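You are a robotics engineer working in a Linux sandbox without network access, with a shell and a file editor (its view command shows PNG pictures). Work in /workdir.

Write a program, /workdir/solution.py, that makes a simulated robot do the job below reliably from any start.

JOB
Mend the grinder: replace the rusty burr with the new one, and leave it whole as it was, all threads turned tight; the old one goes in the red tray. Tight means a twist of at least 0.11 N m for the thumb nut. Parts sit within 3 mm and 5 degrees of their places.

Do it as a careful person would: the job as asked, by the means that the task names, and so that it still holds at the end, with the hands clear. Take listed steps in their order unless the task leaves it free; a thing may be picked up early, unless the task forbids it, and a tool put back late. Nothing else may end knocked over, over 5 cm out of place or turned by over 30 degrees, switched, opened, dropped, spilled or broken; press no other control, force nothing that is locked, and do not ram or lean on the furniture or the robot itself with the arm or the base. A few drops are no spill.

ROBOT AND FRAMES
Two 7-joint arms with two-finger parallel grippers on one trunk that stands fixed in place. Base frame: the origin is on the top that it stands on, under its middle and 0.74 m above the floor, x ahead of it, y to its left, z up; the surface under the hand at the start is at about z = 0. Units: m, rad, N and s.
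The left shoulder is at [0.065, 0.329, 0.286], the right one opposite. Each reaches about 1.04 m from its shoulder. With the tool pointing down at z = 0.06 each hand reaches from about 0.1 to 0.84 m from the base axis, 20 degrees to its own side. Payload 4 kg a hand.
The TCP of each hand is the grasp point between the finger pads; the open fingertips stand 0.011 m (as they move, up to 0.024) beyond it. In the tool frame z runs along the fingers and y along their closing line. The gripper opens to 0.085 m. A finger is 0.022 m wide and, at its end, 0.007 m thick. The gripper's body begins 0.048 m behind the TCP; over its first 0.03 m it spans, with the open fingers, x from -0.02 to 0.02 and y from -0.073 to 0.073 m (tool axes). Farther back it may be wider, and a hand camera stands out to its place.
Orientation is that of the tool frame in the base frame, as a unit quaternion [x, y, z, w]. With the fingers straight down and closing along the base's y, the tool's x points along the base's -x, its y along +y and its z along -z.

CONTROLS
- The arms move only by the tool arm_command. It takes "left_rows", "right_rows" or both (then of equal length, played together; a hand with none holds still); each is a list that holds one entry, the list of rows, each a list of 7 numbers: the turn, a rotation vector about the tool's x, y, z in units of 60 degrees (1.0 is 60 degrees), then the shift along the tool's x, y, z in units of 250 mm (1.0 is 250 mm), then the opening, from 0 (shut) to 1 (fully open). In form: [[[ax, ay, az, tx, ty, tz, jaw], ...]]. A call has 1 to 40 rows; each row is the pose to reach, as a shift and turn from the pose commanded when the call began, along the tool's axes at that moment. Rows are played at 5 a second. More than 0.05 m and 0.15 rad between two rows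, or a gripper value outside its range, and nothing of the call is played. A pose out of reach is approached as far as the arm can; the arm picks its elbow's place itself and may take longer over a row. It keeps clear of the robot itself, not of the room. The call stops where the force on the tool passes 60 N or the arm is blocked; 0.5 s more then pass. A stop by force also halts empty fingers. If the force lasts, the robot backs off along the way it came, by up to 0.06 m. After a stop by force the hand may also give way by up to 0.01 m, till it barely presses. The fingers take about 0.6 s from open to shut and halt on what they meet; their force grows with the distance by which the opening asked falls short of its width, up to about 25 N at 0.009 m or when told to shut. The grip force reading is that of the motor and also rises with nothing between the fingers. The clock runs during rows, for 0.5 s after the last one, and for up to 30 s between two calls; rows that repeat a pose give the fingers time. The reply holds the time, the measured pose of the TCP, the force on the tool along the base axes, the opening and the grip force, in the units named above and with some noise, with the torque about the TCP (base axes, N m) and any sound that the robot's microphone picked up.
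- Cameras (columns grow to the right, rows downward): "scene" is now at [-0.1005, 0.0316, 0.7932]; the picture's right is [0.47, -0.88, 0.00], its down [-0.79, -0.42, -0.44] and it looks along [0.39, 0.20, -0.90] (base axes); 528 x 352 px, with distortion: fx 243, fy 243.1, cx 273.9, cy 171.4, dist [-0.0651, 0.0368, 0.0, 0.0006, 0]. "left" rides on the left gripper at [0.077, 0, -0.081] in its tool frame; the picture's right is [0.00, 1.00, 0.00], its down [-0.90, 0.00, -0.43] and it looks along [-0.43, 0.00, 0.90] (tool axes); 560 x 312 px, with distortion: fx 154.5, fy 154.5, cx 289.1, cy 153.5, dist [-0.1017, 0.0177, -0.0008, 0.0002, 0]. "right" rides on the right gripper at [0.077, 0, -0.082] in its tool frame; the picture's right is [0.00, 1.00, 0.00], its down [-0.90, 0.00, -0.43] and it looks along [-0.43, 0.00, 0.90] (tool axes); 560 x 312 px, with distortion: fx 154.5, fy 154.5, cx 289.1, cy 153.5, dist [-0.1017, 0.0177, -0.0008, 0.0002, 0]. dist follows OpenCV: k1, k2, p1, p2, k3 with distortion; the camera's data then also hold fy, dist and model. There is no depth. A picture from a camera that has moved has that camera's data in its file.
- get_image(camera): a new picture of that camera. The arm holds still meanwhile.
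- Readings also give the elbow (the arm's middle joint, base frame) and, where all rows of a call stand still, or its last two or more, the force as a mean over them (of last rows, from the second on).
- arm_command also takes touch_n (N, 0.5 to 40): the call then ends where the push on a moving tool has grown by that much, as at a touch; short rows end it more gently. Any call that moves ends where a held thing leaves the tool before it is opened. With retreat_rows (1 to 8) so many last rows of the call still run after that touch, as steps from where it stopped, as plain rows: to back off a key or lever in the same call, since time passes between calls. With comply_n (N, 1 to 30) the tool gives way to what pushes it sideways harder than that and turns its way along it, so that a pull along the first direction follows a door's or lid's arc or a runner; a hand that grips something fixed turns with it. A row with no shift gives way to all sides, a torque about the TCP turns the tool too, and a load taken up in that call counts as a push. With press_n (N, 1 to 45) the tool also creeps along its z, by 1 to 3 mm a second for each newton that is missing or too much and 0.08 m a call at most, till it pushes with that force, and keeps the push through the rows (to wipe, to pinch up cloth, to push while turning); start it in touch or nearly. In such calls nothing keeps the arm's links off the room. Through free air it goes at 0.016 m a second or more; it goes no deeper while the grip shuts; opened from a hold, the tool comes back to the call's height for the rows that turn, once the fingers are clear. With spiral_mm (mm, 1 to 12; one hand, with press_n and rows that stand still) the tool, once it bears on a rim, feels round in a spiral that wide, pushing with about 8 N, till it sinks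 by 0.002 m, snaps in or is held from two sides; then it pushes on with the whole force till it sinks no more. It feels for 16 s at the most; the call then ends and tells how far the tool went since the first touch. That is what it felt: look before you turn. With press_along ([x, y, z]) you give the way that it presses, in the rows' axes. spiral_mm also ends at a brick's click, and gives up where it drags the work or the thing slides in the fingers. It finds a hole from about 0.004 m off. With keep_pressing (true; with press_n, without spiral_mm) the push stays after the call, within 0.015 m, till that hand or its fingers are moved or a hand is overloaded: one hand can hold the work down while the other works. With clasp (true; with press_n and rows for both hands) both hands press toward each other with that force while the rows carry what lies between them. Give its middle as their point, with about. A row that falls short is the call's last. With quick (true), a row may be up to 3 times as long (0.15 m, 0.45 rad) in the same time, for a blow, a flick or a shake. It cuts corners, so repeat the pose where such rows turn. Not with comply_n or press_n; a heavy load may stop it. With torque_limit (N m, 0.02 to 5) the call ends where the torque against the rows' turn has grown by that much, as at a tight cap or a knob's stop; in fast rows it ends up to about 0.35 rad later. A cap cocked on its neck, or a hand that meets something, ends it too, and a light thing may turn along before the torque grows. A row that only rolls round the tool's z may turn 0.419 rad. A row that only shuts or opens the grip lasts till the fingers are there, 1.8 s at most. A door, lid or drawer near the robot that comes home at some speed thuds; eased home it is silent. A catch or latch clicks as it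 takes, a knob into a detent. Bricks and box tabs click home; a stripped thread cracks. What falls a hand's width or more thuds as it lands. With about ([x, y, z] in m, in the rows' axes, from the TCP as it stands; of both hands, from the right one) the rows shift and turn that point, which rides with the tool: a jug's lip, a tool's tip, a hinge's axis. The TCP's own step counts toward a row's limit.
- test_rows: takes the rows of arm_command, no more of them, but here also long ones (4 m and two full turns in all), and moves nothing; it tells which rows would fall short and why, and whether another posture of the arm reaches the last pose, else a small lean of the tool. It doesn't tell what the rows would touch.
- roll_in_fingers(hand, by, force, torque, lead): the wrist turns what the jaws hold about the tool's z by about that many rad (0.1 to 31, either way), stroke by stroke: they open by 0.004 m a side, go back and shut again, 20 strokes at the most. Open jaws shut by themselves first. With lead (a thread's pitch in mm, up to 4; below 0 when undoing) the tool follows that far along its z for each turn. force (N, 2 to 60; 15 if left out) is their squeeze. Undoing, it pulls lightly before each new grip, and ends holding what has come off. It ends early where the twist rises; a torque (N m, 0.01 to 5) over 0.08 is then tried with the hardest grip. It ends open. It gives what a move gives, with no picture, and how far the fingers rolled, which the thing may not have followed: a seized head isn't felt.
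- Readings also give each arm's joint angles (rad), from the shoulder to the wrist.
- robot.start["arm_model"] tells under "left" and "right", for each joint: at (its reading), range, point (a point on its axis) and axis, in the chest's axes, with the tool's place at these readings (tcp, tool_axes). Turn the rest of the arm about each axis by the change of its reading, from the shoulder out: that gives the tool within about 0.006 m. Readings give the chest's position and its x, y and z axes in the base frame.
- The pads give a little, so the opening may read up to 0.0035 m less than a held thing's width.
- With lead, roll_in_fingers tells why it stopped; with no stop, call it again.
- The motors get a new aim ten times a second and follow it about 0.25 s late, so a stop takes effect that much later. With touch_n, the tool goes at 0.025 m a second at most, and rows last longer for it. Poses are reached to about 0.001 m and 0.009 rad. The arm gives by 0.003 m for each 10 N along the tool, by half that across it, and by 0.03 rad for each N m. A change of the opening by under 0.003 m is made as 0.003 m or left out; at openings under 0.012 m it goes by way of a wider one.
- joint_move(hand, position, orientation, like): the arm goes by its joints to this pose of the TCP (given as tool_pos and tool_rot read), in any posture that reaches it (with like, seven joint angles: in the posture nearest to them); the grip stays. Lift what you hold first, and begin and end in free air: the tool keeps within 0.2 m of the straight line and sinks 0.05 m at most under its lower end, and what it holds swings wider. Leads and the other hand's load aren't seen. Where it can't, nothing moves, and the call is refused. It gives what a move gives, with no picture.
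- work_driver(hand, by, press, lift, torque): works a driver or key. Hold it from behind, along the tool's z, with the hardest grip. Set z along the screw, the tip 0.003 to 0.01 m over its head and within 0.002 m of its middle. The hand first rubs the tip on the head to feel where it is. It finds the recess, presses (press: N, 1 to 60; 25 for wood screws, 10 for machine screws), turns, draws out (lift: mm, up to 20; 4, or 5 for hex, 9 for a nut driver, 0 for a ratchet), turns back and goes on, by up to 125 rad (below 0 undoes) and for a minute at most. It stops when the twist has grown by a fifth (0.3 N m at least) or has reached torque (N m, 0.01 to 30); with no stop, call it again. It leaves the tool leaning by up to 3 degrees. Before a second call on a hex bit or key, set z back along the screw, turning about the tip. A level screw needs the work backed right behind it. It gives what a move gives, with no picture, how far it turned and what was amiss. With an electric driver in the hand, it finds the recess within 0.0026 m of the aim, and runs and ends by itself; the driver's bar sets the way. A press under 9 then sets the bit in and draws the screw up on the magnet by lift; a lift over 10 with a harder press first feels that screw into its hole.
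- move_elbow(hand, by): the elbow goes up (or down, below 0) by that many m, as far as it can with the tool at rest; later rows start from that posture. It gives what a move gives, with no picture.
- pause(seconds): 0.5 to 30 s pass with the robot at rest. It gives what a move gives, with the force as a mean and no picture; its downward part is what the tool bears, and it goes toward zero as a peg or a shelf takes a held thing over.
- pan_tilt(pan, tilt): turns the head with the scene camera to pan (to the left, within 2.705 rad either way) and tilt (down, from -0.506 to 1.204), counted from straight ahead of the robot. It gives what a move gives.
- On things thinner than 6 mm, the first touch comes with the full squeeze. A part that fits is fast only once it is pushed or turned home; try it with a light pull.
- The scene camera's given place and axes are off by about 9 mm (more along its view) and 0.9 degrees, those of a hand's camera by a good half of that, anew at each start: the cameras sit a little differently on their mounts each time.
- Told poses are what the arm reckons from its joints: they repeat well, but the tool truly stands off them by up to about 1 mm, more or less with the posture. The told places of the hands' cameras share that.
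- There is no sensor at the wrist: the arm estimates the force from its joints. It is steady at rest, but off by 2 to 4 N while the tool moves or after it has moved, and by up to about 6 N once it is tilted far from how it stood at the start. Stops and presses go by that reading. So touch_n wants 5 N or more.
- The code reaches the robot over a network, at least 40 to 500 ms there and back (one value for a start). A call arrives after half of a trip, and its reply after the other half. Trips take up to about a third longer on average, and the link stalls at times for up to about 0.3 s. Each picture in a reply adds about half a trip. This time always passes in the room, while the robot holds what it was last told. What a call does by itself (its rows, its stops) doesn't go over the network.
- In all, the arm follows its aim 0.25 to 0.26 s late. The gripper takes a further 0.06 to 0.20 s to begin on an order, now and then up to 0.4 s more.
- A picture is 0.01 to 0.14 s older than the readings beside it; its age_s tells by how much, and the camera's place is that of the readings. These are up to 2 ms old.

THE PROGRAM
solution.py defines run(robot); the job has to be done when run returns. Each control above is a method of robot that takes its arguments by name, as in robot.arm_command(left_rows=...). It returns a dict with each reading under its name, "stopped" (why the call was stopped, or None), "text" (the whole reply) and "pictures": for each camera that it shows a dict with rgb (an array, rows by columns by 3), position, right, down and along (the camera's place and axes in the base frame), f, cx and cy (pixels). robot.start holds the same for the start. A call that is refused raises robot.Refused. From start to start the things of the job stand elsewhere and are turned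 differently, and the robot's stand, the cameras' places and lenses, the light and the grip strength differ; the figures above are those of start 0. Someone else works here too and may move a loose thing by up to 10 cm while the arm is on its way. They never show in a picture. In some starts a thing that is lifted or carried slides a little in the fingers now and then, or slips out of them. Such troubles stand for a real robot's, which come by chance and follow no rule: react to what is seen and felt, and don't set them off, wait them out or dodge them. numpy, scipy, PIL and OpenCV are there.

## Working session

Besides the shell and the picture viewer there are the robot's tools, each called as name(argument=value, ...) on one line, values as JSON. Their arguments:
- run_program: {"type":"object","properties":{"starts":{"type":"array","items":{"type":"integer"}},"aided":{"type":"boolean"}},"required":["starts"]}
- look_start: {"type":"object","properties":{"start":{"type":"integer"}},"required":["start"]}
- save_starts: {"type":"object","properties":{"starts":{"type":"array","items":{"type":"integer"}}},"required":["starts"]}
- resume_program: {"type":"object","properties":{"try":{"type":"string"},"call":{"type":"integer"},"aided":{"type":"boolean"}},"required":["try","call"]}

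Start 0 reads:
time: 0.0
left_tool_pos: [0.3786, 0.391, 0.3517]
left_tool_rot: [-0.001, 1.0, -0.001, 0.001]
left_ft_force: [0.0, 0.0, 0.0]
left_ft_torque: [0.0, 0.0, 0.0]
left_finger_gap: 0.0852
left_finger_force: 0.0
left_joint angles: [1.738, -0.576, 1.255, 1.71, 0.543, 1.62, 2.632]
left_elbow: [0.1071, 0.549, 0.6422]
right_tool_pos: [0.3727, 0.0501, 0.2911]
right_tool_rot: [-0.001, 1.0, -0.001, 0.0]
right_ft_force: [0.0, 0.0, 0.0]
right_ft_torque: [0.0, 0.0, 0.0]
right_finger_gap: 0.0852
right_finger_force: 0.0
right_joint angles: [0.911, 0.454, 0.051, 1.321, -0.023, 1.368, 2.283]
right_elbow: [0.1769, -0.187, 0.664]
chest position: [0.0, -0.0001, 0.2857]
chest axes: [[1.0, 0.0, 0.0], [0.0, 1.0, 0.0], [0.0, 0.0, 1.0]]
head pan, tilt: [0.487, 1.119]
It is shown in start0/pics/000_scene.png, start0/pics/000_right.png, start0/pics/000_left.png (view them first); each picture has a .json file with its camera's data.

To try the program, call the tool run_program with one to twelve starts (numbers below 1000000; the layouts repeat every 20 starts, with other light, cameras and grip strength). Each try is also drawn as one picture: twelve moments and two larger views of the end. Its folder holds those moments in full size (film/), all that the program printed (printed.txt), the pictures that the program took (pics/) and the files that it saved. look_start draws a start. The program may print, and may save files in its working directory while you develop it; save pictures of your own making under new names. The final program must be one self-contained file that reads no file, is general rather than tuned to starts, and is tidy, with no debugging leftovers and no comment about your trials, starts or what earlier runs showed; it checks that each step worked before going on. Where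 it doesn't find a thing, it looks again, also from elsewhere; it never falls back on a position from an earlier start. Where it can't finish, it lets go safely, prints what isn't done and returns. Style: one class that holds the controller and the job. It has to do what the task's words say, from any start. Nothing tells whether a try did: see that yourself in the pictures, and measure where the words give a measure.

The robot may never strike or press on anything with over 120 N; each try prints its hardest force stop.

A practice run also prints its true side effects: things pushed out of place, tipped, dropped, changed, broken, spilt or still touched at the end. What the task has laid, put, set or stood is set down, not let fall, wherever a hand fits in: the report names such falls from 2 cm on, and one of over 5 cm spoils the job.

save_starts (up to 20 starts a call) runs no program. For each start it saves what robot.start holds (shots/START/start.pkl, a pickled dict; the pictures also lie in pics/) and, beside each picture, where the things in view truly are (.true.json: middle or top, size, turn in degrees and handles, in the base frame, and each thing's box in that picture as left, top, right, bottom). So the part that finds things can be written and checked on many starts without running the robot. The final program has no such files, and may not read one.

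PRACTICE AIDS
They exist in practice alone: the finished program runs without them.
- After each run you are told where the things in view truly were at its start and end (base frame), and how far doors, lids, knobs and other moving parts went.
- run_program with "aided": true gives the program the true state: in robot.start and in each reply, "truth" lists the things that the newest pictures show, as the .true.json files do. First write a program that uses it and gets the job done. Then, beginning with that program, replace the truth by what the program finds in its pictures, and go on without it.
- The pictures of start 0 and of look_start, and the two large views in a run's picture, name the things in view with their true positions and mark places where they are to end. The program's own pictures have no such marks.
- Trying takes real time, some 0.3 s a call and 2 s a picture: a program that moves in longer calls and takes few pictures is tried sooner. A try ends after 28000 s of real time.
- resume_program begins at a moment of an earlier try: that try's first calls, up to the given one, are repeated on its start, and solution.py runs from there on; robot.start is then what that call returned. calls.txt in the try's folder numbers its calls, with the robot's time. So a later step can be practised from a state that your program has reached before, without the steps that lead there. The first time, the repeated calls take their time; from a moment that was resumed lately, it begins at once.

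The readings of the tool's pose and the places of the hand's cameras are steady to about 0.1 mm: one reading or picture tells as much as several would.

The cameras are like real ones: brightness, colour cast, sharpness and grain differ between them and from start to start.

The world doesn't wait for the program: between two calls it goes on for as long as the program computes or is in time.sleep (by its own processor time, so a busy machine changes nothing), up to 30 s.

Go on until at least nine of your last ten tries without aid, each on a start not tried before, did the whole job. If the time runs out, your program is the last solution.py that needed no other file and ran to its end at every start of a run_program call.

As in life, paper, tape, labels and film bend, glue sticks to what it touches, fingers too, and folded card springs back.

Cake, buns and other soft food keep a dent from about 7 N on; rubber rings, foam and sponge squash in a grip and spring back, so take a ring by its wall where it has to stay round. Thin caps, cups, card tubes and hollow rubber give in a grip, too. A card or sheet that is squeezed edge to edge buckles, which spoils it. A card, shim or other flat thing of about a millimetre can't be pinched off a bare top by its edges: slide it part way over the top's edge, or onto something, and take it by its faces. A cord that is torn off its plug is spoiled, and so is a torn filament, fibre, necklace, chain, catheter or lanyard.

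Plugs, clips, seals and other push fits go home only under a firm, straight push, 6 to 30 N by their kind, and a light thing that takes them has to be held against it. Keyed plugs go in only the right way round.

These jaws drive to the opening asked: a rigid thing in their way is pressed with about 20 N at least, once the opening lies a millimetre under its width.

```bash
cd /workdir && ls -laR . | head -50 && cat start0/pics/*.json; nproc; free -g; python3 -V; pip list 2>/dev/null
```

```text
.:
total 16
drwxr-xr-x  4 agent agent 4096 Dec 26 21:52 .
drwxr-xr-x 22 root  root  4096 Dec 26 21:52 ..
drwxr-xr-x  2 agent agent 4096 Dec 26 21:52 pics
drwxr-xr-x  3 agent agent 4096 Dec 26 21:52 start0

./pics:
total 8
drwxr-xr-x 2 agent agent 4096 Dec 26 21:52 .
drwxr-xr-x 4 agent agent 4096 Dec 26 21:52 ..

./start0:
total 12
drwxr-xr-x 3 agent agent 4096 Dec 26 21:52 .
drwxr-xr-x 4 agent agent 4096 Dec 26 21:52 ..
drwxr-xr-x 2 agent agent 4096 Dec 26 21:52 pics

./start0/pics:
total 784
drwxr-xr-x 2 agent agent   4096 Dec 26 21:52 .
drwxr-xr-x 3 agent agent   4096 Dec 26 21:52 ..
-rw-r--r-- 1 agent agent    273 Jan  1  1970 000_left.json
-rw-r--r-- 1 agent agent 280046 Jan  1  1970 000_left.png
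-rw-r--r-- 1 agent agent    275 Jan  1  1970 000_right.json
-rw-r--r-- 1 agent agent 233390 Jan  1  1970 000_right.png
-rw-r--r-- 1 agent agent    274 Jan  1  1970 000_scene.json
-rw-r--r-- 1 agent agent 263549 Jan  1  1970 000_scene.png
{"position": [0.3013, 0.3912, 0.4341], "right": [-0.0, 1.0, -0.0004], "down": [0.9024, 0.0001, 0.4308], "along": [0.4308, -0.0004, -0.9024], "f": 154.5, "cx": 289.1, "cy": 153.5, "fy": 154.5, "dist": [-0.1017, 0.0177, -0.0008, 0.0002, 0], "model": "radial", "age_s": 0.109}{"position": [0.2958, 0.0503, 0.3724], "right": [-0.0007, 1.0, -0.0001], "down": [0.9031, 0.0006, 0.4293], "along": [0.4293, 0.0002, -0.9031], "f": 154.5, "cx": 289.1, "cy": 153.5, "fy": 154.5, "dist": [-0.1017, 0.0177, -0.0008, 0.0002, 0], "model": "radial", "age_s": 0.089}{"position": [-0.1005, 0.0316, 0.7932], "right": [0.4685, -0.8834, 0.0], "down": [-0.7948, -0.4215, -0.4365], "along": [0.3856, 0.2045, -0.8997], "f": 243.0, "cx": 273.9, "cy": 171.4, "fy": 243.1, "dist": [-0.0651, 0.0368, 0.0, 0.0006, 0], "model": "radial", "age_s": 0.081}2
               total        used        free      shared  buff/cache   available
Mem:               3           0           3           0           0           3
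Swap:              0           0           0
Python 3.13.15
```

View /workdir/start0/pics/000_scene.png

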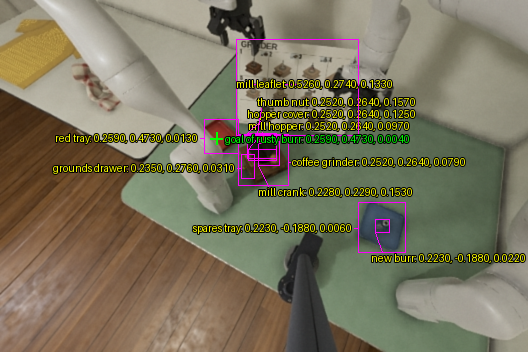

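View /workdir/start0/pics/000_right.png

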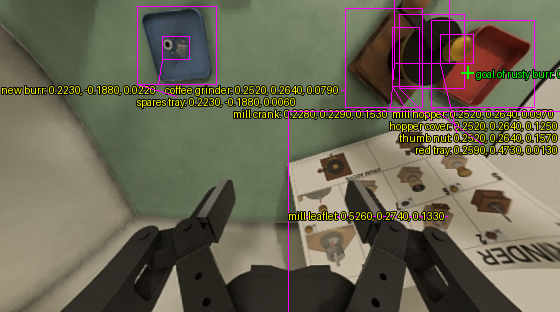

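View /workdir/start0/pics/000_left.png

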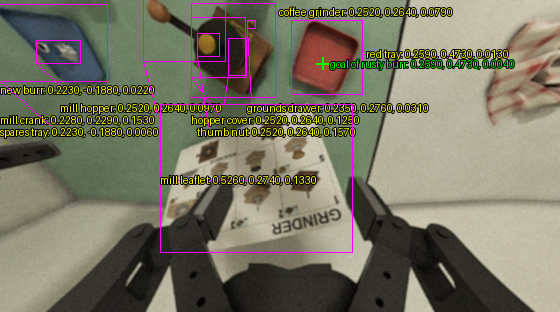

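save_starts(starts=[0,1,2,3,4,5,6,7,8,9,10,11,12,13,14,15,16,17,18,19])

```text
shots/0: start.pkl, pics/000_scene.true.json, pics/000_right.true.json, pics/000_left.true.json
shots/1: start.pkl, pics/000_scene.true.json, pics/000_right.true.json, pics/000_left.true.json
shots/2: start.pkl, pics/000_scene.true.json, pics/000_right.true.json, pics/000_left.true.json
shots/3: start.pkl, pics/000_scene.true.json, pics/000_right.true.json, pics/000_left.true.json
shots/4: start.pkl, pics/000_scene.true.json, pics/000_right.true.json, pics/000_left.true.json
shots/5: start.pkl, pics/000_scene.true.json, pics/000_right.true.json, pics/000_left.true.json
shots/6: start.pkl, pics/000_scene.true.json, pics/000_right.true.json, pics/000_left.true.json
shots/7: start.pkl, pics/000_scene.true.json, pics/000_right.true.json, pics/000_left.true.json
shots/8: start.pkl, pics/000_scene.true.json, pics/000_right.true.json, pics/000_left.true.json
shots/9: start.pkl, pics/000_scene.true.json, pics/000_right.true.json, pics/000_left.true.json
shots/10: start.pkl, pics/000_scene.true.json, pics/000_right.true.json, pics/000_left.true.json
shots/11: start.pkl, pics/000_scene.true.json, pics/000_right.true.json, pics/000_left.true.json
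shots/12: start.pkl, pics/000_scene.true.json, pics/000_right.true.json, pics/000_left.true.json
shots/13: start.pkl, pics/000_scene.true.json, pics/000_right.true.json, pics/000_left.true.json
shots/14: start.pkl, pics/000_scene.true.json, pics/000_right.true.json, pics/000_left.true.json
shots/15: start.pkl, pics/000_scene.true.json, pics/000_right.true.json, pics/000_left.true.json
shots/16: start.pkl, pics/000_scene.true.json, pics/000_right.true.json, pics/000_left.true.json
shots/17: start.pkl, pics/000_scene.true.json, pics/000_right.true.json, pics/000_left.true.json
shots/18: start.pkl, pics/000_scene.true.json, pics/000_right.true.json, pics/000_left.true.json
shots/19: start.pkl, pics/000_scene.true.json, pics/000_right.true.json, pics/000_left.true.json
```

look_start(start=1)

```text
time: 0.0
left_tool_pos: [0.3043, 0.2212, 0.4094]
left_tool_rot: [0.0, 1.0, -0.003, 0.0]
left_ft_force: [0.0, 0.0, 0.0]
left_ft_torque: [0.0, 0.0, 0.0]
left_finger_gap: 0.0853
left_finger_force: 0.0
left_joint angles: [1.237, -0.175, 0.67, 1.653, 0.105, 1.623, 2.571]
left_elbow: [0.0442, 0.3981, 0.701]
right_tool_pos: [0.3669, -0.0817, 0.3777]
right_tool_rot: [0.0, 1.0, 0.0, 0.0]
right_ft_force: [0.0, 0.0, 0.0]
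right_ft_torque: [0.0, 0.0, 0.0]
right_finger_gap: 0.0853
right_finger_force: 0.1
right_joint angles: [0.449, 0.209, -0.297, 1.405, 0.061, 1.536, 2.403]
right_elbow: [0.139, -0.2979, 0.6979]
chest position: [0.0, 0.0001, 0.2859]
chest axes: [[1.0, -0.0002, 0.0], [0.0002, 1.0, 0.0], [0.0, 0.0, 1.0]]
head pan, tilt: [0.276, 1.052]
pictures: runs/002_start1/pics/000_scene.png, runs/002_start1/pics/000_right.png, runs/002_start1/pics/000_left.png
```

```bash
cd /workdir && ls -R shots/0 runs; cat shots/0/pics/000_scene.true.json; echo; python3 -c "
import pickle
d=pickle.load(open('shots/0/start.pkl','rb'))
for k,v in d.items():
    if k=='pictures':
        for c,p in v.items(): print(c,{kk:(vv.shape if hasattr(vv,'shape') and kk=='rgb' else vv) for kk,vv in p.items()})
    else: print(k,repr(v))
"; python3 -c "
import numpy, scipy, cv2, PIL; print(numpy.__version__, scipy.__version__, cv2.__version__, PIL.__version__)
import matplotlib"; python3 -c "import sklearn"; python3 -c "import torch"; which gcc g++
```

```text
runs:
002_start1

runs/002_start1:
pics

runs/002_start1/pics:
000_left.json
000_left.png
000_right.json
000_right.png
000_scene.json
000_scene.png

shots/0:
pics
start.pkl

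shots/0/pics:
000_left.json
000_left.png
000_left.true.json
000_right.json
000_right.png
000_right.true.json
000_scene.json
000_scene.png
000_scene.true.json
{"time_s": 0.0, "things": [{"name": "coffee grinder", "centre": [0.252, 0.264, 0.079], "size": [0.132, 0.132, 0.159], "yaw": -124.0, "tilt": 0, "foot_top_z": [0.0, 0.159], "box": [238, 134, 288, 185]}, {"name": "grounds drawer", "centre": [0.235, 0.276, 0.031], "size": [0.09, 0.121, 0.033], "yaw": -124.0, "tilt": 0, "foot_top_z": [0.014, 0.047], "box": [241, 154, 254, 178]}, {"name": "new burr", "centre": [0.223, -0.188, 0.022], "size": [0.041, 0.041, 0.036], "yaw": 2.0, "tilt": 0, "foot_top_z": [0.004, 0.04], "box": [375, 219, 389, 232]}, {"name": "mill hopper", "centre": [0.252, 0.264, 0.097], "size": [0.09, 0.09, 0.045], "yaw": -124.0, "tilt": 0, "foot_top_z": [0.074, 0.119], "box": [248, 149, 276, 160]}, {"name": "hopper cover", "centre": [0.252, 0.264, 0.125], "size": [0.091, 0.091, 0.023], "yaw": -124.0, "tilt": 0, "foot_top_z": [0.113, 0.136], "box": [247, 133, 276, 158]}, {"name": "mill crank", "centre": [0.228, 0.229, 0.153], "size": [0.109, 0.026, 0.034], "yaw": -124.0, "tilt": 0, "foot_top_z": [0.136, 0.17], "box": [258, 141, 279, 165]}, {"name": "thumb nut", "centre": [0.252, 0.264, 0.157], "size": [0.027, 0.027, 0.019], "yaw": -124.0, "tilt": 0, "foot_top_z": [0.148, 0.167], "box": [257, 134, 265, 143]}, {"name": "scrap tray", "top": [0.259, 0.473, 0.004], "size": [0.124, 0.124], "yaw": -109.0}, {"name": "mill leaflet", "centre": [0.526, 0.274, 0.133], "size": [0.42, 0.193, 0.265], "yaw": -71.0, "tilt": 0, "foot_top_z": [0.0, 0.265], "box": [236, 39, 358, 135]}, {"name": "red tray", "centre": [0.259, 0.473, 0.013], "size": [0.13, 0.13, 0.025], "yaw": -109.0, "tilt": 0, "foot_top_z": [0.0, 0.025], "box":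 [204, 119, 238, 153]}, {"name": "spares tray", "centre": [0.223, -0.188, 0.006], "size": [0.13, 0.13, 0.012], "yaw": -88.0, "tilt": 0, "foot_top_z": [0.0, 0.012], "box": [358, 202, 405, 252]}]}
stopped None
text 'time: 0.0\nleft_tool_pos: [0.3786, 0.391, 0.3517]\nleft_tool_rot: [-0.001, 1.0, -0.001, 0.001]\nleft_ft_force: [0.0, 0.0, 0.0]\nleft_ft_torque: [0.0, 0.0, 0.0]\nleft_finger_gap: 0.0852\nleft_finger_force: 0.0\nleft_joint angles: [1.738, -0.576, 1.255, 1.71, 0.543, 1.62, 2.632]\nleft_elbow: [0.1071, 0.549, 0.6422]\nright_tool_pos: [0.3727, 0.0501, 0.2911]\nright_tool_rot: [-0.001, 1.0, -0.001, 0.0]\nright_ft_force: [0.0, 0.0, 0.0]\nright_ft_torque: [0.0, 0.0, 0.0]\nright_finger_gap: 0.0852\nright_finger_force: 0.0\nright_joint angles: [0.911, 0.454, 0.051, 1.321, -0.023, 1.368, 2.283]\nright_elbow: [0.1769, -0.187, 0.664]\nchest position: [0.0, -0.0001, 0.2857]\nchest axes: [[1.0, 0.0, 0.0], [0.0, 1.0, 0.0], [0.0, 0.0, 1.0]]\nhead pan, tilt: [0.487, 1.119]'
time 0.0
left_tool_pos [0.3786, 0.391, 0.3517]
left_tool_rot [-0.001, 1.0, -0.001, 0.001]
left_ft_force [0.0, 0.0, 0.0]
left_ft_torque [0.0, 0.0, 0.0]
left_finger_gap 0.0852
left_finger_force 0.0
left_joint angles [1.738, -0.576, 1.255, 1.71, 0.543, 1.62, 2.632]
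left_elbow [0.1071, 0.549, 0.6422]
right_tool_pos [0.3727, 0.0501, 0.2911]
right_tool_rot [-0.001, 1.0, -0.001, 0.0]
right_ft_force [0.0, 0.0, 0.0]
right_ft_torque [0.0, 0.0, 0.0]
right_finger_gap 0.0852
right_finger_force 0.0
right_joint angles [0.911, 0.454, 0.051, 1.321, -0.023, 1.368, 2.283]
right_elbow [0.1769, -0.187, 0.664]
chest position [0.0, -0.0001, 0.2857]
chest axes [[1.0, 0.0, 0.0], [0.0, 1.0, 0.0], [0.0, 0.0, 1.0]]
head pan, tilt [0.487, 1.119]
scene {'position': array([-0.1005,  0.0316,  0.7932]), 'right': array([ 0.4685, -0.8834,  0.    ]), 'down': array([-0.7948, -0.4215, -0.4365]), 'along': array([ 0.3856,  0.2045, -0.8997]), 'f': 243.0, 'cx': 273.9, 'cy': 171.4, 'fy': 243.1, 'dist': array([-0.0651,  0.0368,  0.    ,  0.0006,  0.    ]), 'model': 'radial', 'age_s': 0.081, 'rgb': (352, 528, 3)}
right {'position': array([0.2958, 0.0503, 0.3724]), 'right': array([-7.e-04,  1.e+00, -1.e-04]), 'down': array([9.031e-01, 6.000e-04, 4.293e-01]), 'along': array([ 4.293e-01,  2.000e-04, -9.031e-01]), 'f': 154.5, 'cx': 289.1, 'cy': 153.5, 'fy': 154.5, 'dist': array([-0.1017,  0.0177, -0.0008,  0.0002,  0.    ]), 'model': 'radial', 'age_s': 0.089, 'rgb': (312, 560, 3)}
left {'position': array([0.3013, 0.3912, 0.4341]), 'right': array([-0.e+00,  1.e+00, -4.e-04]), 'down': array([9.024e-01, 1.000e-04, 4.308e-01]), 'along': array([ 4.308e-01, -4.000e-04, -9.024e-01]), 'f': 154.5, 'cx': 289.1, 'cy': 153.5, 'fy': 154.5, 'dist': array([-0.1017,  0.0177, -0.0008,  0.0002,  0.    ]), 'model': 'radial', 'age_s': 0.109, 'rgb': (312, 560, 3)}
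arm_model {'left': {'at': [1.73765, -0.57544, 1.25507, 1.7106, 0.54367, 1.61932, 2.63178], 'range': [[-3.05433, 3.05433], [-2.19911, 2.19911], [-3.05433, 3.05433], [0.03491, 2.53073], [-3.05433, 3.05433], [-2.04204, 2.04204], [-3.05433, 3.05433]], 'point': [[0.06, 0.33, -0.1283], [0.0653, 0.3291, 0.0], [0.0906, 0.4409, 0.1765], [0.1068, 0.5491, 0.3564], [0.2859, 0.4433, 0.3702], [0.3783, 0.3917, 0.3755], [0.3784, 0.3913, 0.208]], 'axis': [[0.0, 0.0, -1.0], [0.9861, -0.166, 0.0], [0.0903, 0.5366, 0.839], [0.4386, 0.7349, -0.5172], [0.8728, -0.4855, 0.0504], [0.4861, 0.8739, -0.0007], [0.0014, -0.0016, -1.0]], 'slides': [False, False, False, False, False, False, False], 'tcp': [0.3786, 0.391, 0.066], 'tool_axes': [[-1.0, -0.0022, -0.0014], [-0.0022, 1.0, -0.0016], [0.0014, -0.0016, -1.0]]}, 'right': {'at': [0.91124, 0.45309, 0.05027, 1.32104, -0.02182, 1.36886, 2.28254], 'range': [[-3.05433, 3.05433], [-2.19911, 2.19911], [-3.05433, 3.05433], [0.03491, 2.53073], [-3.05433, 3.05433], [-2.04204, 2.04204], [-3.05433, 3.05433]], 'point': [[0.06, -0.33, -0.1283], [0.0642, -0.3333, 0.0], [0.1257, -0.2644, 0.1892], [0.1773, -0.1875, 0.3782], [0.3054, -0.0285, 0.3361], [0.3729, 0.0504, 0.3147], [0.3727, 0.0503, 0.1473]], 'axis': [[0.0, 0.0, 1.0], [-0.7902, 0.6128, 0.0], [-0.2683, -0.346, -0.8991], [-0.7616, 0.6477, -0.022], [-0.638, -0.7432, 0.2014], [-0.7589, 0.6512, -0.0006], [0.0001, 0.001, 1.0]], 'slides': [False, False, False, False, False, False, False], 'tcp': [0.3727, 0.0502, 0.0052], 'tool_axes': [[-1.0, -0.0026, 0.0001], [-0.0026, 1.0, -0.001], [-0.0001, -0.001, -1.0]]}}
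2.3.5 1.16.1 4.12.0 12.3.0Traceback (most recent call last):
  File "<string>", line 3, in <module>
    import matplotlib
ModuleNotFoundError: No module named 'matplotlib'
Traceback (most recent call last):
  File "<string>", line 1, in <module>
    import sklearn
ModuleNotFoundError: No module named 'sklearn'
Traceback (most recent call last):
  File "<string>", line 1, in <module>
    import torch
ModuleNotFoundError: No module named 'torch'
which: no gcc in (/usr/local/sbin:/usr/local/bin:/usr/sbin:/usr/bin:/sbin:/bin)
which: no g++ in (/usr/local/sbin:/usr/local/bin:/usr/sbin:/usr/bin:/sbin:/bin)
```

View /workdir/runs/002_start1/pics/000_scene.png

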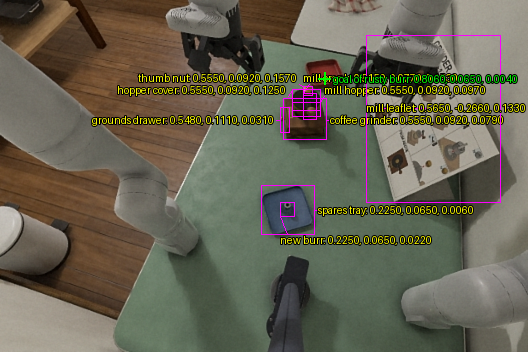

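```bash
cd /workdir && cat > tab.py <<'E'
import json,glob,pickle
import numpy as np
for s in range(20):
    th={}
    for c in ['scene','left','right']:
        for t in json.load(open(f'shots/{s}/pics/000_{c}.true.json'))['things']:
            th.setdefault(t['name'],t)
    d=pickle.load(open(f'shots/{s}/start.pkl','rb'))
    print(s,'L',d['left_tool_pos'],'R',d['right_tool_pos'],d['head pan, tilt'], d['chest position'])
    for n,t in th.items():
        if n in('scrap tray',): continue
        print('   ',n,t.get('centre',t.get('top')),t['size'],t['yaw'],t.get('foot_top_z'))
E
python3 tab.py > tab.txt; head -60 tab.txt; for n in "coffee grinder" "new burr" "red tray" "spares tray" leaflet crank "thumb nut" "hopper cover"; do grep "$n" tab.txt; done; grep "^[0-9]" tab.txt
python3 - <<'E'
from PIL import Image
W=Image.new('RGB',(528*4,352*5))
for s in range(20):
    W.paste(Image.open(f'/workdir/shots/{s}/pics/000_scene.png'),((s%4)*528,(s//4)*352))
W.save('/workdir/pics/all_scene.png')
E
```

```text
0 L [0.3786, 0.391, 0.3517] R [0.3727, 0.0501, 0.2911] [0.487, 1.119] [0.0, -0.0001, 0.2857]
    coffee grinder [0.252, 0.264, 0.079] [0.132, 0.132, 0.159] -124.0 [0.0, 0.159]
    grounds drawer [0.235, 0.276, 0.031] [0.09, 0.121, 0.033] -124.0 [0.014, 0.047]
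    new burr [0.223, -0.188, 0.022] [0.041, 0.041, 0.036] 2.0 [0.004, 0.04]
    mill hopper [0.252, 0.264, 0.097] [0.09, 0.09, 0.045] -124.0 [0.074, 0.119]
    hopper cover [0.252, 0.264, 0.125] [0.091, 0.091, 0.023] -124.0 [0.113, 0.136]
    mill crank [0.228, 0.229, 0.153] [0.109, 0.026, 0.034] -124.0 [0.136, 0.17]
    thumb nut [0.252, 0.264, 0.157] [0.027, 0.027, 0.019] -124.0 [0.148, 0.167]
    mill leaflet [0.526, 0.274, 0.133] [0.42, 0.193, 0.265] -71.0 [0.0, 0.265]
    red tray [0.259, 0.473, 0.013] [0.13, 0.13, 0.025] -109.0 [0.0, 0.025]
    spares tray [0.223, -0.188, 0.006] [0.13, 0.13, 0.012] -88.0 [0.0, 0.012]
1 L [0.3043, 0.2212, 0.4094] R [0.3669, -0.0817, 0.3777] [0.276, 1.052] [0.0, 0.0001, 0.2859]
    coffee grinder [0.555, 0.092, 0.079] [0.132, 0.132, 0.159] -160.0 [0.0, 0.159]
    grounds drawer [0.548, 0.111, 0.031] [0.09, 0.121, 0.033] -160.0 [0.014, 0.047]
    new burr [0.225, 0.065, 0.022] [0.041, 0.041, 0.036] -58.0 [0.004, 0.04]
    mill hopper [0.555, 0.092, 0.097] [0.09, 0.09, 0.045] -160.0 [0.074, 0.119]
    hopper cover [0.555, 0.092, 0.125] [0.091, 0.091, 0.023] -160.0 [0.113, 0.136]
    mill crank [0.515, 0.077, 0.153] [0.109, 0.026, 0.034] -160.0 [0.136, 0.17]
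    thumb nut [0.555, 0.092, 0.157] [0.027, 0.027, 0.019] -160.0 [0.148, 0.167]
    mill leaflet [0.565, -0.266, 0.133] [0.42, 0.193, 0.265] -162.0 [0.0, 0.265]
    spares tray [0.225, 0.065, 0.006] [0.13, 0.13, 0.012] -148.0 [0.0, 0.012]
2 L [0.4296, 0.1627, 0.3562] R [0.4858, -0.2437, 0.3243] [0.038, 1.126] [-0.0, 0.0002, 0.2858]
    coffee grinder [0.249, -0.029, 0.079] [0.132, 0.132, 0.159] -113.0 [0.0, 0.159]
    grounds drawer [0.23, -0.021, 0.031] [0.09, 0.121, 0.033] -113.0 [0.014, 0.047]
    new burr [0.325, -0.266, 0.022] [0.041, 0.041, 0.036] -6.0 [0.004, 0.04]
    mill hopper [0.249, -0.029, 0.097] [0.09, 0.09, 0.045] -113.0 [0.074, 0.119]
    hopper cover [0.249, -0.029, 0.125] [0.091, 0.091, 0.023] -113.0 [0.113, 0.136]
    mill crank [0.232, -0.068, 0.153] [0.109, 0.026, 0.034] -113.0 [0.136, 0.17]
    thumb nut [0.249, -0.029, 0.157] [0.027, 0.027, 0.019] -113.0 [0.148, 0.167]
    mill leaflet [0.581, 0.087, 0.133] [0.42, 0.193, 0.265] -91.0 [0.0, 0.265]
    spares tray [0.325, -0.266, 0.006] [0.13, 0.13, 0.012] -96.0 [0.0, 0.012]
    red tray [0.33, 0.306, 0.013] [0.13, 0.13, 0.025] -112.0 [0.0, 0.025]
3 L [0.4178, 0.1914, 0.3525] R [0.3506, -0.1364, 0.3812] [-0.002, 1.044] [-0.0, -0.0, 0.2856]
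    coffee grinder [0.439, 0.01, 0.079] [0.132, 0.132, 0.159] 39.0 [0.0, 0.159]
    new burr [0.755, -0.105, 0.022] [0.041, 0.041, 0.036] 116.0 [0.004, 0.04]
    mill hopper [0.439, 0.01, 0.097] [0.09, 0.09, 0.045] 39.0 [0.074, 0.119]
    hopper cover [0.439, 0.01, 0.125] [0.091, 0.091, 0.023] 39.0 [0.113, 0.136]
    mill crank [0.472, 0.037, 0.153] [0.109, 0.026, 0.034] 39.0 [0.136, 0.17]
    thumb nut [0.439, 0.01, 0.157] [0.027, 0.027, 0.019] 39.0 [0.148, 0.167]
    mill leaflet [0.471, 0.292, 0.133] [0.42, 0.193, 0.265] -11.0 [0.0, 0.265]
    red tray [0.15, 0.006, 0.013] [0.13, 0.13, 0.025] -17.0 [0.0, 0.025]
4 L [0.459, 0.0279, 0.3721] R [0.4116, -0.4732, 0.3562] [-0.075, 1.114] [0.0002, -0.0002, 0.2858]
    coffee grinder [0.168, -0.088, 0.079] [0.132, 0.132, 0.159] -104.0 [0.0, 0.159]
    grounds drawer [0.148, -0.083, 0.031] [0.09, 0.121, 0.033] -104.0 [0.014, 0.047]
    new burr [0.31, -0.364, 0.022] [0.041, 0.041, 0.036] 31.0 [0.004, 0.04]
    mill hopper [0.168, -0.088, 0.097] [0.09, 0.09, 0.045] -104.0 [0.074, 0.119]
    hopper cover [0.168, -0.088, 0.125] [0.091, 0.091, 0.023] -104.0 [0.113, 0.136]
    mill crank [0.158, -0.129, 0.153] [0.109, 0.026, 0.034] -104.0 [0.136, 0.17]
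    thumb nut [0.168, -0.088, 0.157] [0.027, 0.027, 0.019] -104.0 [0.148, 0.167]
    mill leaflet [0.614, -0.063, 0.133] [0.42, 0.193, 0.265] -106.0 [0.0, 0.265]
    spares tray [0.31, -0.364, 0.006] [0.13, 0.13, 0.012] -59.0 [0.0, 0.012]
5 L [0.4327, 0.1572, 0.3374] R [0.4252, -0.175, 0.3116] [0.148, 1.185] [0.0002, -0.0001, 0.2857]
    coffee grinder [0.216, -0.001, 0.079] [0.132, 0.132, 0.159] -63.0 [0.0, 0.159]
    grounds drawer [0.198, -0.01, 0.031] [0.09, 0.121, 0.033] -63.0 [0.014, 0.047]
    new burr [0.245, -0.29, 0.022] [0.041, 0.041, 0.036] 32.0 [0.004, 0.04]
    mill hopper [0.216, -0.001, 0.097] [0.09, 0.09, 0.045] -63.0 [0.074, 0.119]
    hopper cover [0.216, -0.001, 0.125] [0.091, 0.091, 0.023] -63.0 [0.113, 0.136]
    mill crank [0.235, -0.039, 0.153] [0.109, 0.026, 0.034] -63.0 [0.136, 0.17]
    thumb nut [0.216, -0.001, 0.157] [0.027, 0.027, 0.019] -63.0 [0.148, 0.167]
    mill leaflet [0.567, -0.054, 0.133] [0.42, 0.193, 0.265] -102.0 [0.0, 0.265]
    coffee grinder [0.252, 0.264, 0.079] [0.132, 0.132, 0.159] -124.0 [0.0, 0.159]
    coffee grinder [0.555, 0.092, 0.079] [0.132, 0.132, 0.159] -160.0 [0.0, 0.159]
    coffee grinder [0.249, -0.029, 0.079] [0.132, 0.132, 0.159] -113.0 [0.0, 0.159]
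    coffee grinder [0.439, 0.01, 0.079] [0.132, 0.132, 0.159] 39.0 [0.0, 0.159]
    coffee grinder [0.168, -0.088, 0.079] [0.132, 0.132, 0.159] -104.0 [0.0, 0.159]
    coffee grinder [0.216, -0.001, 0.079] [0.132, 0.132, 0.159] -63.0 [0.0, 0.159]
    coffee grinder [0.46, 0.224, 0.079] [0.132, 0.132, 0.159] 176.0 [0.0, 0.159]
    coffee grinder [0.565, 0.106, 0.079] [0.132, 0.132, 0.159] 152.0 [0.0, 0.159]
    coffee grinder [0.373, -0.087, 0.079] [0.132, 0.132, 0.159] -144.0 [0.0, 0.159]
    coffee grinder [0.517, 0.111, 0.079] [0.132, 0.132, 0.159] -173.0 [0.0, 0.159]
    coffee grinder [0.348, -0.088, 0.079] [0.132, 0.132, 0.159] -114.0 [0.0, 0.159]
    coffee grinder [0.161, -0.037, 0.079] [0.132, 0.132, 0.159] -64.0 [0.0, 0.159]
    coffee grinder [0.372, -0.058, 0.079] [0.132, 0.132, 0.159] -101.0 [0.0, 0.159]
    coffee grinder [0.252, -0.04, 0.079] [0.132, 0.132, 0.159] -57.0 [0.0, 0.159]
    coffee grinder [0.088, 0.143, 0.079] [0.132, 0.132, 0.159] -101.0 [0.0, 0.159]
    coffee grinder [0.192, -0.001, 0.079] [0.132, 0.132, 0.159] -138.0 [0.0, 0.159]
    coffee grinder [0.266, 0.324, 0.079] [0.132, 0.132, 0.159] -143.0 [0.0, 0.159]
    coffee grinder [0.48, 0.006, 0.079] [0.132, 0.132, 0.159] -32.0 [0.0, 0.159]
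    coffee grinder [0.367, -0.07, 0.079] [0.132, 0.132, 0.159] -144.0 [0.0, 0.159]
    coffee grinder [0.445, 0.155, 0.079] [0.132, 0.132, 0.159] -149.0 [0.0, 0.159]
    new burr [0.223, -0.188, 0.022] [0.041, 0.041, 0.036] 2.0 [0.004, 0.04]
    new burr [0.225, 0.065, 0.022] [0.041, 0.041, 0.036] -58.0 [0.004, 0.04]
    new burr [0.325, -0.266, 0.022] [0.041, 0.041, 0.036] -6.0 [0.004, 0.04]
    new burr [0.755, -0.105, 0.022] [0.041, 0.041, 0.036] 116.0 [0.004, 0.04]
    new burr [0.31, -0.364, 0.022] [0.041, 0.041, 0.036] 31.0 [0.004, 0.04]
    new burr [0.245, -0.29, 0.022] [0.041, 0.041, 0.036] 32.0 [0.004, 0.04]
    new burr [0.15, 0.093, 0.022] [0.041, 0.041, 0.036] -120.0 [0.004, 0.04]
    new burr [0.199, 0.071, 0.022] [0.041, 0.041, 0.036] -86.0 [0.004, 0.04]
    new burr [0.247, -0.315, 0.022] [0.041, 0.041, 0.036] 36.0 [0.004, 0.04]
    new burr [0.214, 0.047, 0.022] [0.041, 0.041, 0.036] -120.0 [0.004, 0.04]
    new burr [0.309, -0.305, 0.022] [0.041, 0.041, 0.036] 23.0 [0.004, 0.04]
    new burr [0.259, -0.334, 0.022] [0.041, 0.041, 0.036] 4.0 [0.004, 0.04]
    new burr [0.279, -0.377, 0.022] [0.041, 0.041, 0.036] -28.0 [0.004, 0.04]
    new burr [0.279, -0.286, 0.022] [0.041, 0.041, 0.036] 23.0 [0.004, 0.04]
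    new burr [0.276, -0.219, 0.022] [0.041, 0.041, 0.036] 10.0 [0.004, 0.04]
    new burr [0.24, -0.407, 0.022] [0.041, 0.041, 0.036] 0.0 [0.004, 0.04]
    new burr [0.292, 0.023, 0.022] [0.041, 0.041, 0.036] -17.0 [0.004, 0.04]
    new burr [0.692, -0.103, 0.022] [0.041, 0.041, 0.036] 103.0 [0.004, 0.04]
    new burr [0.272, -0.293, 0.022] [0.041, 0.041, 0.036] 7.0 [0.004, 0.04]
    new burr [0.145, -0.006, 0.022] [0.041, 0.041, 0.036] -105.0 [0.004, 0.04]
    red tray [0.259, 0.473, 0.013] [0.13, 0.13, 0.025] -109.0 [0.0, 0.025]
    red tray [0.33, 0.306, 0.013] [0.13, 0.13, 0.025] -112.0 [0.0, 0.025]
    red tray [0.15, 0.006, 0.013] [0.13, 0.13, 0.025] -17.0 [0.0, 0.025]
    red tray [0.281, 0.295, 0.013] [0.13, 0.13, 0.025] -66.0 [0.0, 0.025]
    red tray [0.344, 0.286, 0.013] [0.13, 0.13, 0.025] -112.0 [0.0, 0.025]
    red tray [0.326, 0.28, 0.013] [0.13, 0.13, 0.025] -78.0 [0.0, 0.025]
    red tray [0.228, 0.24, 0.013] [0.13, 0.13, 0.025] -80.0 [0.0, 0.025]
    red tray [0.289, 0.302, 0.013] [0.13, 0.13, 0.025] -110.0 [0.0, 0.025]
    red tray [0.308, 0.339, 0.013] [0.13, 0.13, 0.025] -123.0 [0.0, 0.025]
    red tray [0.228, 0.299, 0.013] [0.13, 0.13, 0.025] -123.0 [0.0, 0.025]
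    spares tray [0.223, -0.188, 0.006] [0.13, 0.13, 0.012] -88.0 [0.0, 0.012]
    spares tray [0.225, 0.065, 0.006] [0.13, 0.13, 0.012] -148.0 [0.0, 0.012]
    spares tray [0.325, -0.266, 0.006] [0.13, 0.13, 0.012] -96.0 [0.0, 0.012]
    spares tray [0.31, -0.364, 0.006] [0.13, 0.13, 0.012] -59.0 [0.0, 0.012]
    spares tray [0.245, -0.29, 0.006] [0.13, 0.13, 0.012] -58.0 [0.0, 0.012]
    spares tray [0.199, 0.071, 0.006] [0.13, 0.13, 0.012] -176.0 [0.0, 0.012]
    spares tray [0.247, -0.315, 0.006] [0.13, 0.13, 0.012] -54.0 [0.0, 0.012]
    spares tray [0.214, 0.047, 0.006] [0.13, 0.13, 0.012] 150.0 [0.0, 0.012]
    spares tray [0.309, -0.305, 0.006] [0.13, 0.13, 0.012] -67.0 [0.0, 0.012]
    spares tray [0.259, -0.334, 0.006] [0.13, 0.13, 0.012] -86.0 [0.0, 0.012]
    spares tray [0.279, -0.377, 0.006] [0.13, 0.13, 0.012] -118.0 [0.0, 0.012]
    spares tray [0.279, -0.286, 0.006] [0.13, 0.13, 0.012] -67.0 [0.0, 0.012]
    spares tray [0.292, 0.023, 0.006] [0.13, 0.13, 0.012] -107.0 [0.0, 0.012]
    spares tray [0.272, -0.293, 0.006] [0.13, 0.13, 0.012] -83.0 [0.0, 0.012]
    spares tray [0.145, -0.006, 0.006] [0.13, 0.13, 0.012] 165.0 [0.0, 0.012]
    mill leaflet [0.526, 0.274, 0.133] [0.42, 0.193, 0.265] -71.0 [0.0, 0.265]
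    mill leaflet [0.565, -0.266, 0.133] [0.42, 0.193, 0.265] -162.0 [0.0, 0.265]
    mill leaflet [0.581, 0.087, 0.133] [0.42, 0.193, 0.265] -91.0 [0.0, 0.265]
    mill leaflet [0.471, 0.292, 0.133] [0.42, 0.193, 0.265] -11.0 [0.0, 0.265]
    mill leaflet [0.614, -0.063, 0.133] [0.42, 0.193, 0.265] -106.0 [0.0, 0.265]
    mill leaflet [0.567, -0.054, 0.133] [0.42, 0.193, 0.265] -102.0 [0.0, 0.265]
    mill leaflet [0.412, -0.19, 0.133] [0.42, 0.193, 0.265] 160.0 [0.0, 0.265]
    mill leaflet [0.533, -0.199, 0.133] [0.42, 0.193, 0.265] 170.0 [0.0, 0.265]
    mill leaflet [0.624, 0.019, 0.133] [0.42, 0.193, 0.265] -102.0 [0.0, 0.265]
    mill leaflet [0.583, -0.195, 0.133] [0.42, 0.193, 0.265] -175.0 [0.0, 0.265]
    mill leaflet [0.608, -0.021, 0.133] [0.42, 0.193, 0.265] -82.0 [0.0, 0.265]
    mill leaflet [0.604, -0.079, 0.133] [0.42, 0.193, 0.265] -102.0 [0.0, 0.265]
    mill leaflet [0.588, -0.181, 0.133] [0.42, 0.193, 0.265] -85.0 [0.0, 0.265]
    mill leaflet [0.5, 0.185, 0.133] [0.42, 0.193, 0.265] -94.0 [0.0, 0.265]
    mill leaflet [0.537, -0.002, 0.133] [0.42, 0.193, 0.265] -73.0 [0.0, 0.265]
    mill leaflet [0.47, -0.219, 0.133] [0.42, 0.193, 0.265] -98.0 [0.0, 0.265]
    mill leaflet [0.575, 0.207, 0.133] [0.42, 0.193, 0.265] -93.0 [0.0, 0.265]
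    mill leaflet [0.523, 0.264, 0.133] [0.42, 0.193, 0.265] 0.0 [0.0, 0.265]
    mill leaflet [0.652, -0.025, 0.133] [0.42, 0.193, 0.265] -85.0 [0.0, 0.265]
    mill leaflet [0.516, -0.272, 0.133] [0.42, 0.193, 0.265] -169.0 [0.0, 0.265]
    mill crank [0.228, 0.229, 0.153] [0.109, 0.026, 0.034] -124.0 [0.136, 0.17]
    mill crank [0.515, 0.077, 0.153] [0.109, 0.026, 0.034] -160.0 [0.136, 0.17]
    mill crank [0.232, -0.068, 0.153] [0.109, 0.026, 0.034] -113.0 [0.136, 0.17]
    mill crank [0.472, 0.037, 0.153] [0.109, 0.026, 0.034] 39.0 [0.136, 0.17]
    mill crank [0.158, -0.129, 0.153] [0.109, 0.026, 0.034] -104.0 [0.136, 0.17]
    mill crank [0.235, -0.039, 0.153] [0.109, 0.026, 0.034] -63.0 [0.136, 0.17]
    mill crank [0.418, 0.227, 0.153] [0.109, 0.026, 0.034] 176.0 [0.136, 0.17]
    mill crank [0.527, 0.126, 0.153] [0.109, 0.026, 0.034] 152.0 [0.136, 0.17]
    mill crank [0.339, -0.112, 0.153] [0.109, 0.026, 0.034] -144.0 [0.136, 0.17]
    mill crank [0.475, 0.106, 0.153] [0.109, 0.026, 0.034] -173.0 [0.136, 0.17]
    mill crank [0.331, -0.127, 0.153] [0.109, 0.026, 0.034] -114.0 [0.136, 0.17]
    mill crank [0.18, -0.075, 0.153] [0.109, 0.026, 0.034] -64.0 [0.136, 0.17]
    mill crank [0.364, -0.1, 0.153] [0.109, 0.026, 0.034] -101.0 [0.136, 0.17]
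    mill crank [0.275, -0.076, 0.153] [0.109, 0.026, 0.034] -57.0 [0.136, 0.17]
    mill crank [0.079, 0.101, 0.153] [0.109, 0.026, 0.034] -101.0 [0.136, 0.17]
    mill crank [0.16, -0.03, 0.153] [0.109, 0.026, 0.034] -138.0 [0.136, 0.17]
    mill crank [0.232, 0.299, 0.153] [0.109, 0.026, 0.034] -143.0 [0.136, 0.17]
    mill crank [0.516, -0.017, 0.153] [0.109, 0.026, 0.034] -32.0 [0.136, 0.17]
    mill crank [0.332, -0.094, 0.153] [0.109, 0.026, 0.034] -144.0 [0.136, 0.17]
    mill crank [0.409, 0.133, 0.153] [0.109, 0.026, 0.034] -149.0 [0.136, 0.17]
    thumb nut [0.252, 0.264, 0.157] [0.027, 0.027, 0.019] -124.0 [0.148, 0.167]
    thumb nut [0.555, 0.092, 0.157] [0.027, 0.027, 0.019] -160.0 [0.148, 0.167]
    thumb nut [0.249, -0.029, 0.157] [0.027, 0.027, 0.019] -113.0 [0.148, 0.167]
    thumb nut [0.439, 0.01, 0.157] [0.027, 0.027, 0.019] 39.0 [0.148, 0.167]
    thumb nut [0.168, -0.088, 0.157] [0.027, 0.027, 0.019] -104.0 [0.148, 0.167]
    thumb nut [0.216, -0.001, 0.157] [0.027, 0.027, 0.019] -63.0 [0.148, 0.167]
    thumb nut [0.46, 0.224, 0.157] [0.027, 0.027, 0.019] 176.0 [0.148, 0.167]
    thumb nut [0.565, 0.106, 0.157] [0.027, 0.027, 0.019] 152.0 [0.148, 0.167]
    thumb nut [0.373, -0.087, 0.157] [0.027, 0.027, 0.019] -144.0 [0.148, 0.167]
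    thumb nut [0.517, 0.111, 0.157] [0.027, 0.027, 0.019] -173.0 [0.148, 0.167]
    thumb nut [0.348, -0.088, 0.157] [0.027, 0.027, 0.019] -114.0 [0.148, 0.167]
    thumb nut [0.161, -0.037, 0.157] [0.027, 0.027, 0.019] -64.0 [0.148, 0.167]
    thumb nut [0.372, -0.058, 0.157] [0.027, 0.027, 0.019] -101.0 [0.148, 0.167]
    thumb nut [0.252, -0.04, 0.157] [0.027, 0.027, 0.019] -57.0 [0.148, 0.167]
    thumb nut [0.088, 0.143, 0.157] [0.027, 0.027, 0.019] -101.0 [0.148, 0.167]
    thumb nut [0.192, -0.001, 0.157] [0.027, 0.027, 0.019] -138.0 [0.148, 0.167]
    thumb nut [0.266, 0.324, 0.157] [0.027, 0.027, 0.019] -143.0 [0.148, 0.167]
    thumb nut [0.48, 0.006, 0.157] [0.027, 0.027, 0.019] -32.0 [0.148, 0.167]
    thumb nut [0.367, -0.07, 0.157] [0.027, 0.027, 0.019] -144.0 [0.148, 0.167]
    thumb nut [0.445, 0.155, 0.157] [0.027, 0.027, 0.019] -149.0 [0.148, 0.167]
    hopper cover [0.252, 0.264, 0.125] [0.091, 0.091, 0.023] -124.0 [0.113, 0.136]
    hopper cover [0.555, 0.092, 0.125] [0.091, 0.091, 0.023] -160.0 [0.113, 0.136]
    hopper cover [0.249, -0.029, 0.125] [0.091, 0.091, 0.023] -113.0 [0.113, 0.136]
    hopper cover [0.439, 0.01, 0.125] [0.091, 0.091, 0.023] 39.0 [0.113, 0.136]
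    hopper cover [0.168, -0.088, 0.125] [0.091, 0.091, 0.023] -104.0 [0.113, 0.136]
    hopper cover [0.216, -0.001, 0.125] [0.091, 0.091, 0.023] -63.0 [0.113, 0.136]
    hopper cover [0.46, 0.224, 0.125] [0.091, 0.091, 0.023] 176.0 [0.113, 0.136]
    hopper cover [0.565, 0.106, 0.125] [0.091, 0.091, 0.023] 152.0 [0.113, 0.136]
    hopper cover [0.373, -0.087, 0.125] [0.091, 0.091, 0.023] -144.0 [0.113, 0.136]
    hopper cover [0.517, 0.111, 0.125] [0.091, 0.091, 0.023] -173.0 [0.113, 0.136]
    hopper cover [0.348, -0.088, 0.125] [0.091, 0.091, 0.023] -114.0 [0.113, 0.136]
    hopper cover [0.161, -0.037, 0.125] [0.091, 0.091, 0.023] -64.0 [0.113, 0.136]
    hopper cover [0.372, -0.058, 0.125] [0.091, 0.091, 0.023] -101.0 [0.113, 0.136]
    hopper cover [0.252, -0.04, 0.125] [0.091, 0.091, 0.023] -57.0 [0.113, 0.136]
    hopper cover [0.088, 0.143, 0.125] [0.091, 0.091, 0.023] -101.0 [0.113, 0.136]
    hopper cover [0.192, -0.001, 0.125] [0.091, 0.091, 0.023] -138.0 [0.113, 0.136]
    hopper cover [0.266, 0.324, 0.125] [0.091, 0.091, 0.023] -143.0 [0.113, 0.136]
    hopper cover [0.48, 0.006, 0.125] [0.091, 0.091, 0.023] -32.0 [0.113, 0.136]
    hopper cover [0.367, -0.069, 0.125] [0.091, 0.091, 0.023] -144.0 [0.113, 0.136]
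    hopper cover [0.445, 0.155, 0.125] [0.091, 0.091, 0.023] -149.0 [0.113, 0.136]
0 L [0.3786, 0.391, 0.3517] R [0.3727, 0.0501, 0.2911] [0.487, 1.119] [0.0, -0.0001, 0.2857]
1 L [0.3043, 0.2212, 0.4094] R [0.3669, -0.0817, 0.3777] [0.276, 1.052] [0.0, 0.0001, 0.2859]
2 L [0.4296, 0.1627, 0.3562] R [0.4858, -0.2437, 0.3243] [0.038, 1.126] [-0.0, 0.0002, 0.2858]
3 L [0.4178, 0.1914, 0.3525] R [0.3506, -0.1364, 0.3812] [-0.002, 1.044] [-0.0, -0.0, 0.2856]
4 L [0.459, 0.0279, 0.3721] R [0.4116, -0.4732, 0.3562] [-0.075, 1.114] [0.0002, -0.0002, 0.2858]
5 L [0.4327, 0.1572, 0.3374] R [0.4252, -0.175, 0.3116] [0.148, 1.185] [0.0002, -0.0001, 0.2857]
6 L [0.4361, 0.4507, 0.3247] R [0.4587, -0.0355, 0.3618] [0.457, 1.049] [0.0001, 0.0003, 0.2859]
7 L [0.306, 0.2186, 0.4126] R [0.373, -0.0485, 0.4182] [0.098, 0.995] [-0.0001, 0.0003, 0.2858]
8 L [0.4542, 0.0709, 0.3655] R [0.4586, -0.2919, 0.3158] [0.248, 0.918] [0.0001, -0.0001, 0.2859]
9 L [0.3801, 0.2585, 0.3416] R [0.3718, -0.0592, 0.3957] [0.265, 1.007] [-0.0, 0.0, 0.2858]
10 L [0.5381, 0.0759, 0.3218] R [0.3726, -0.2691, 0.3878] [0.086, 0.855] [-0.0001, -0.0, 0.2858]
11 L [0.4577, 0.048, 0.3872] R [0.4504, -0.3041, 0.3367] [-0.314, 1.201] [0.0, -0.0001, 0.2858]
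12 L [0.3677, 0.0812, 0.3788] R [0.309, -0.2148, 0.4059] [-0.241, 1.082] [-0.0, -0.0001, 0.2858]
13 L [0.3567, 0.1201, 0.3802] R [0.4021, -0.2234, 0.3647] [0.351, 1.201] [0.0, 0.0001, 0.2857]
14 L [0.4138, 0.5203, 0.4018] R [0.4592, 0.0224, 0.3697] [0.211, 1.182] [0.0, 0.0, 0.2859]
15 L [0.3667, 0.0845, 0.4201] R [0.4004, -0.2263, 0.3921] [-0.129, 1.176] [-0.0001, -0.0, 0.2859]
16 L [0.4063, 0.4189, 0.3877] R [0.3751, 0.0283, 0.2911] [0.522, 0.983] [-0.0, 0.0001, 0.2858]
17 L [0.3628, 0.1011, 0.3849] R [0.3349, -0.1709, 0.4096] [0.068, 1.04] [0.0001, 0.0, 0.2859]
18 L [0.3618, 0.1027, 0.3792] R [0.377, -0.264, 0.3617] [-0.044, 1.07] [-0.0002, 0.0001, 0.2859]
19 L [0.4186, 0.3472, 0.315] R [0.375, -0.0322, 0.3512] [0.175, 1.028] [0.0, 0.0, 0.2857]
```

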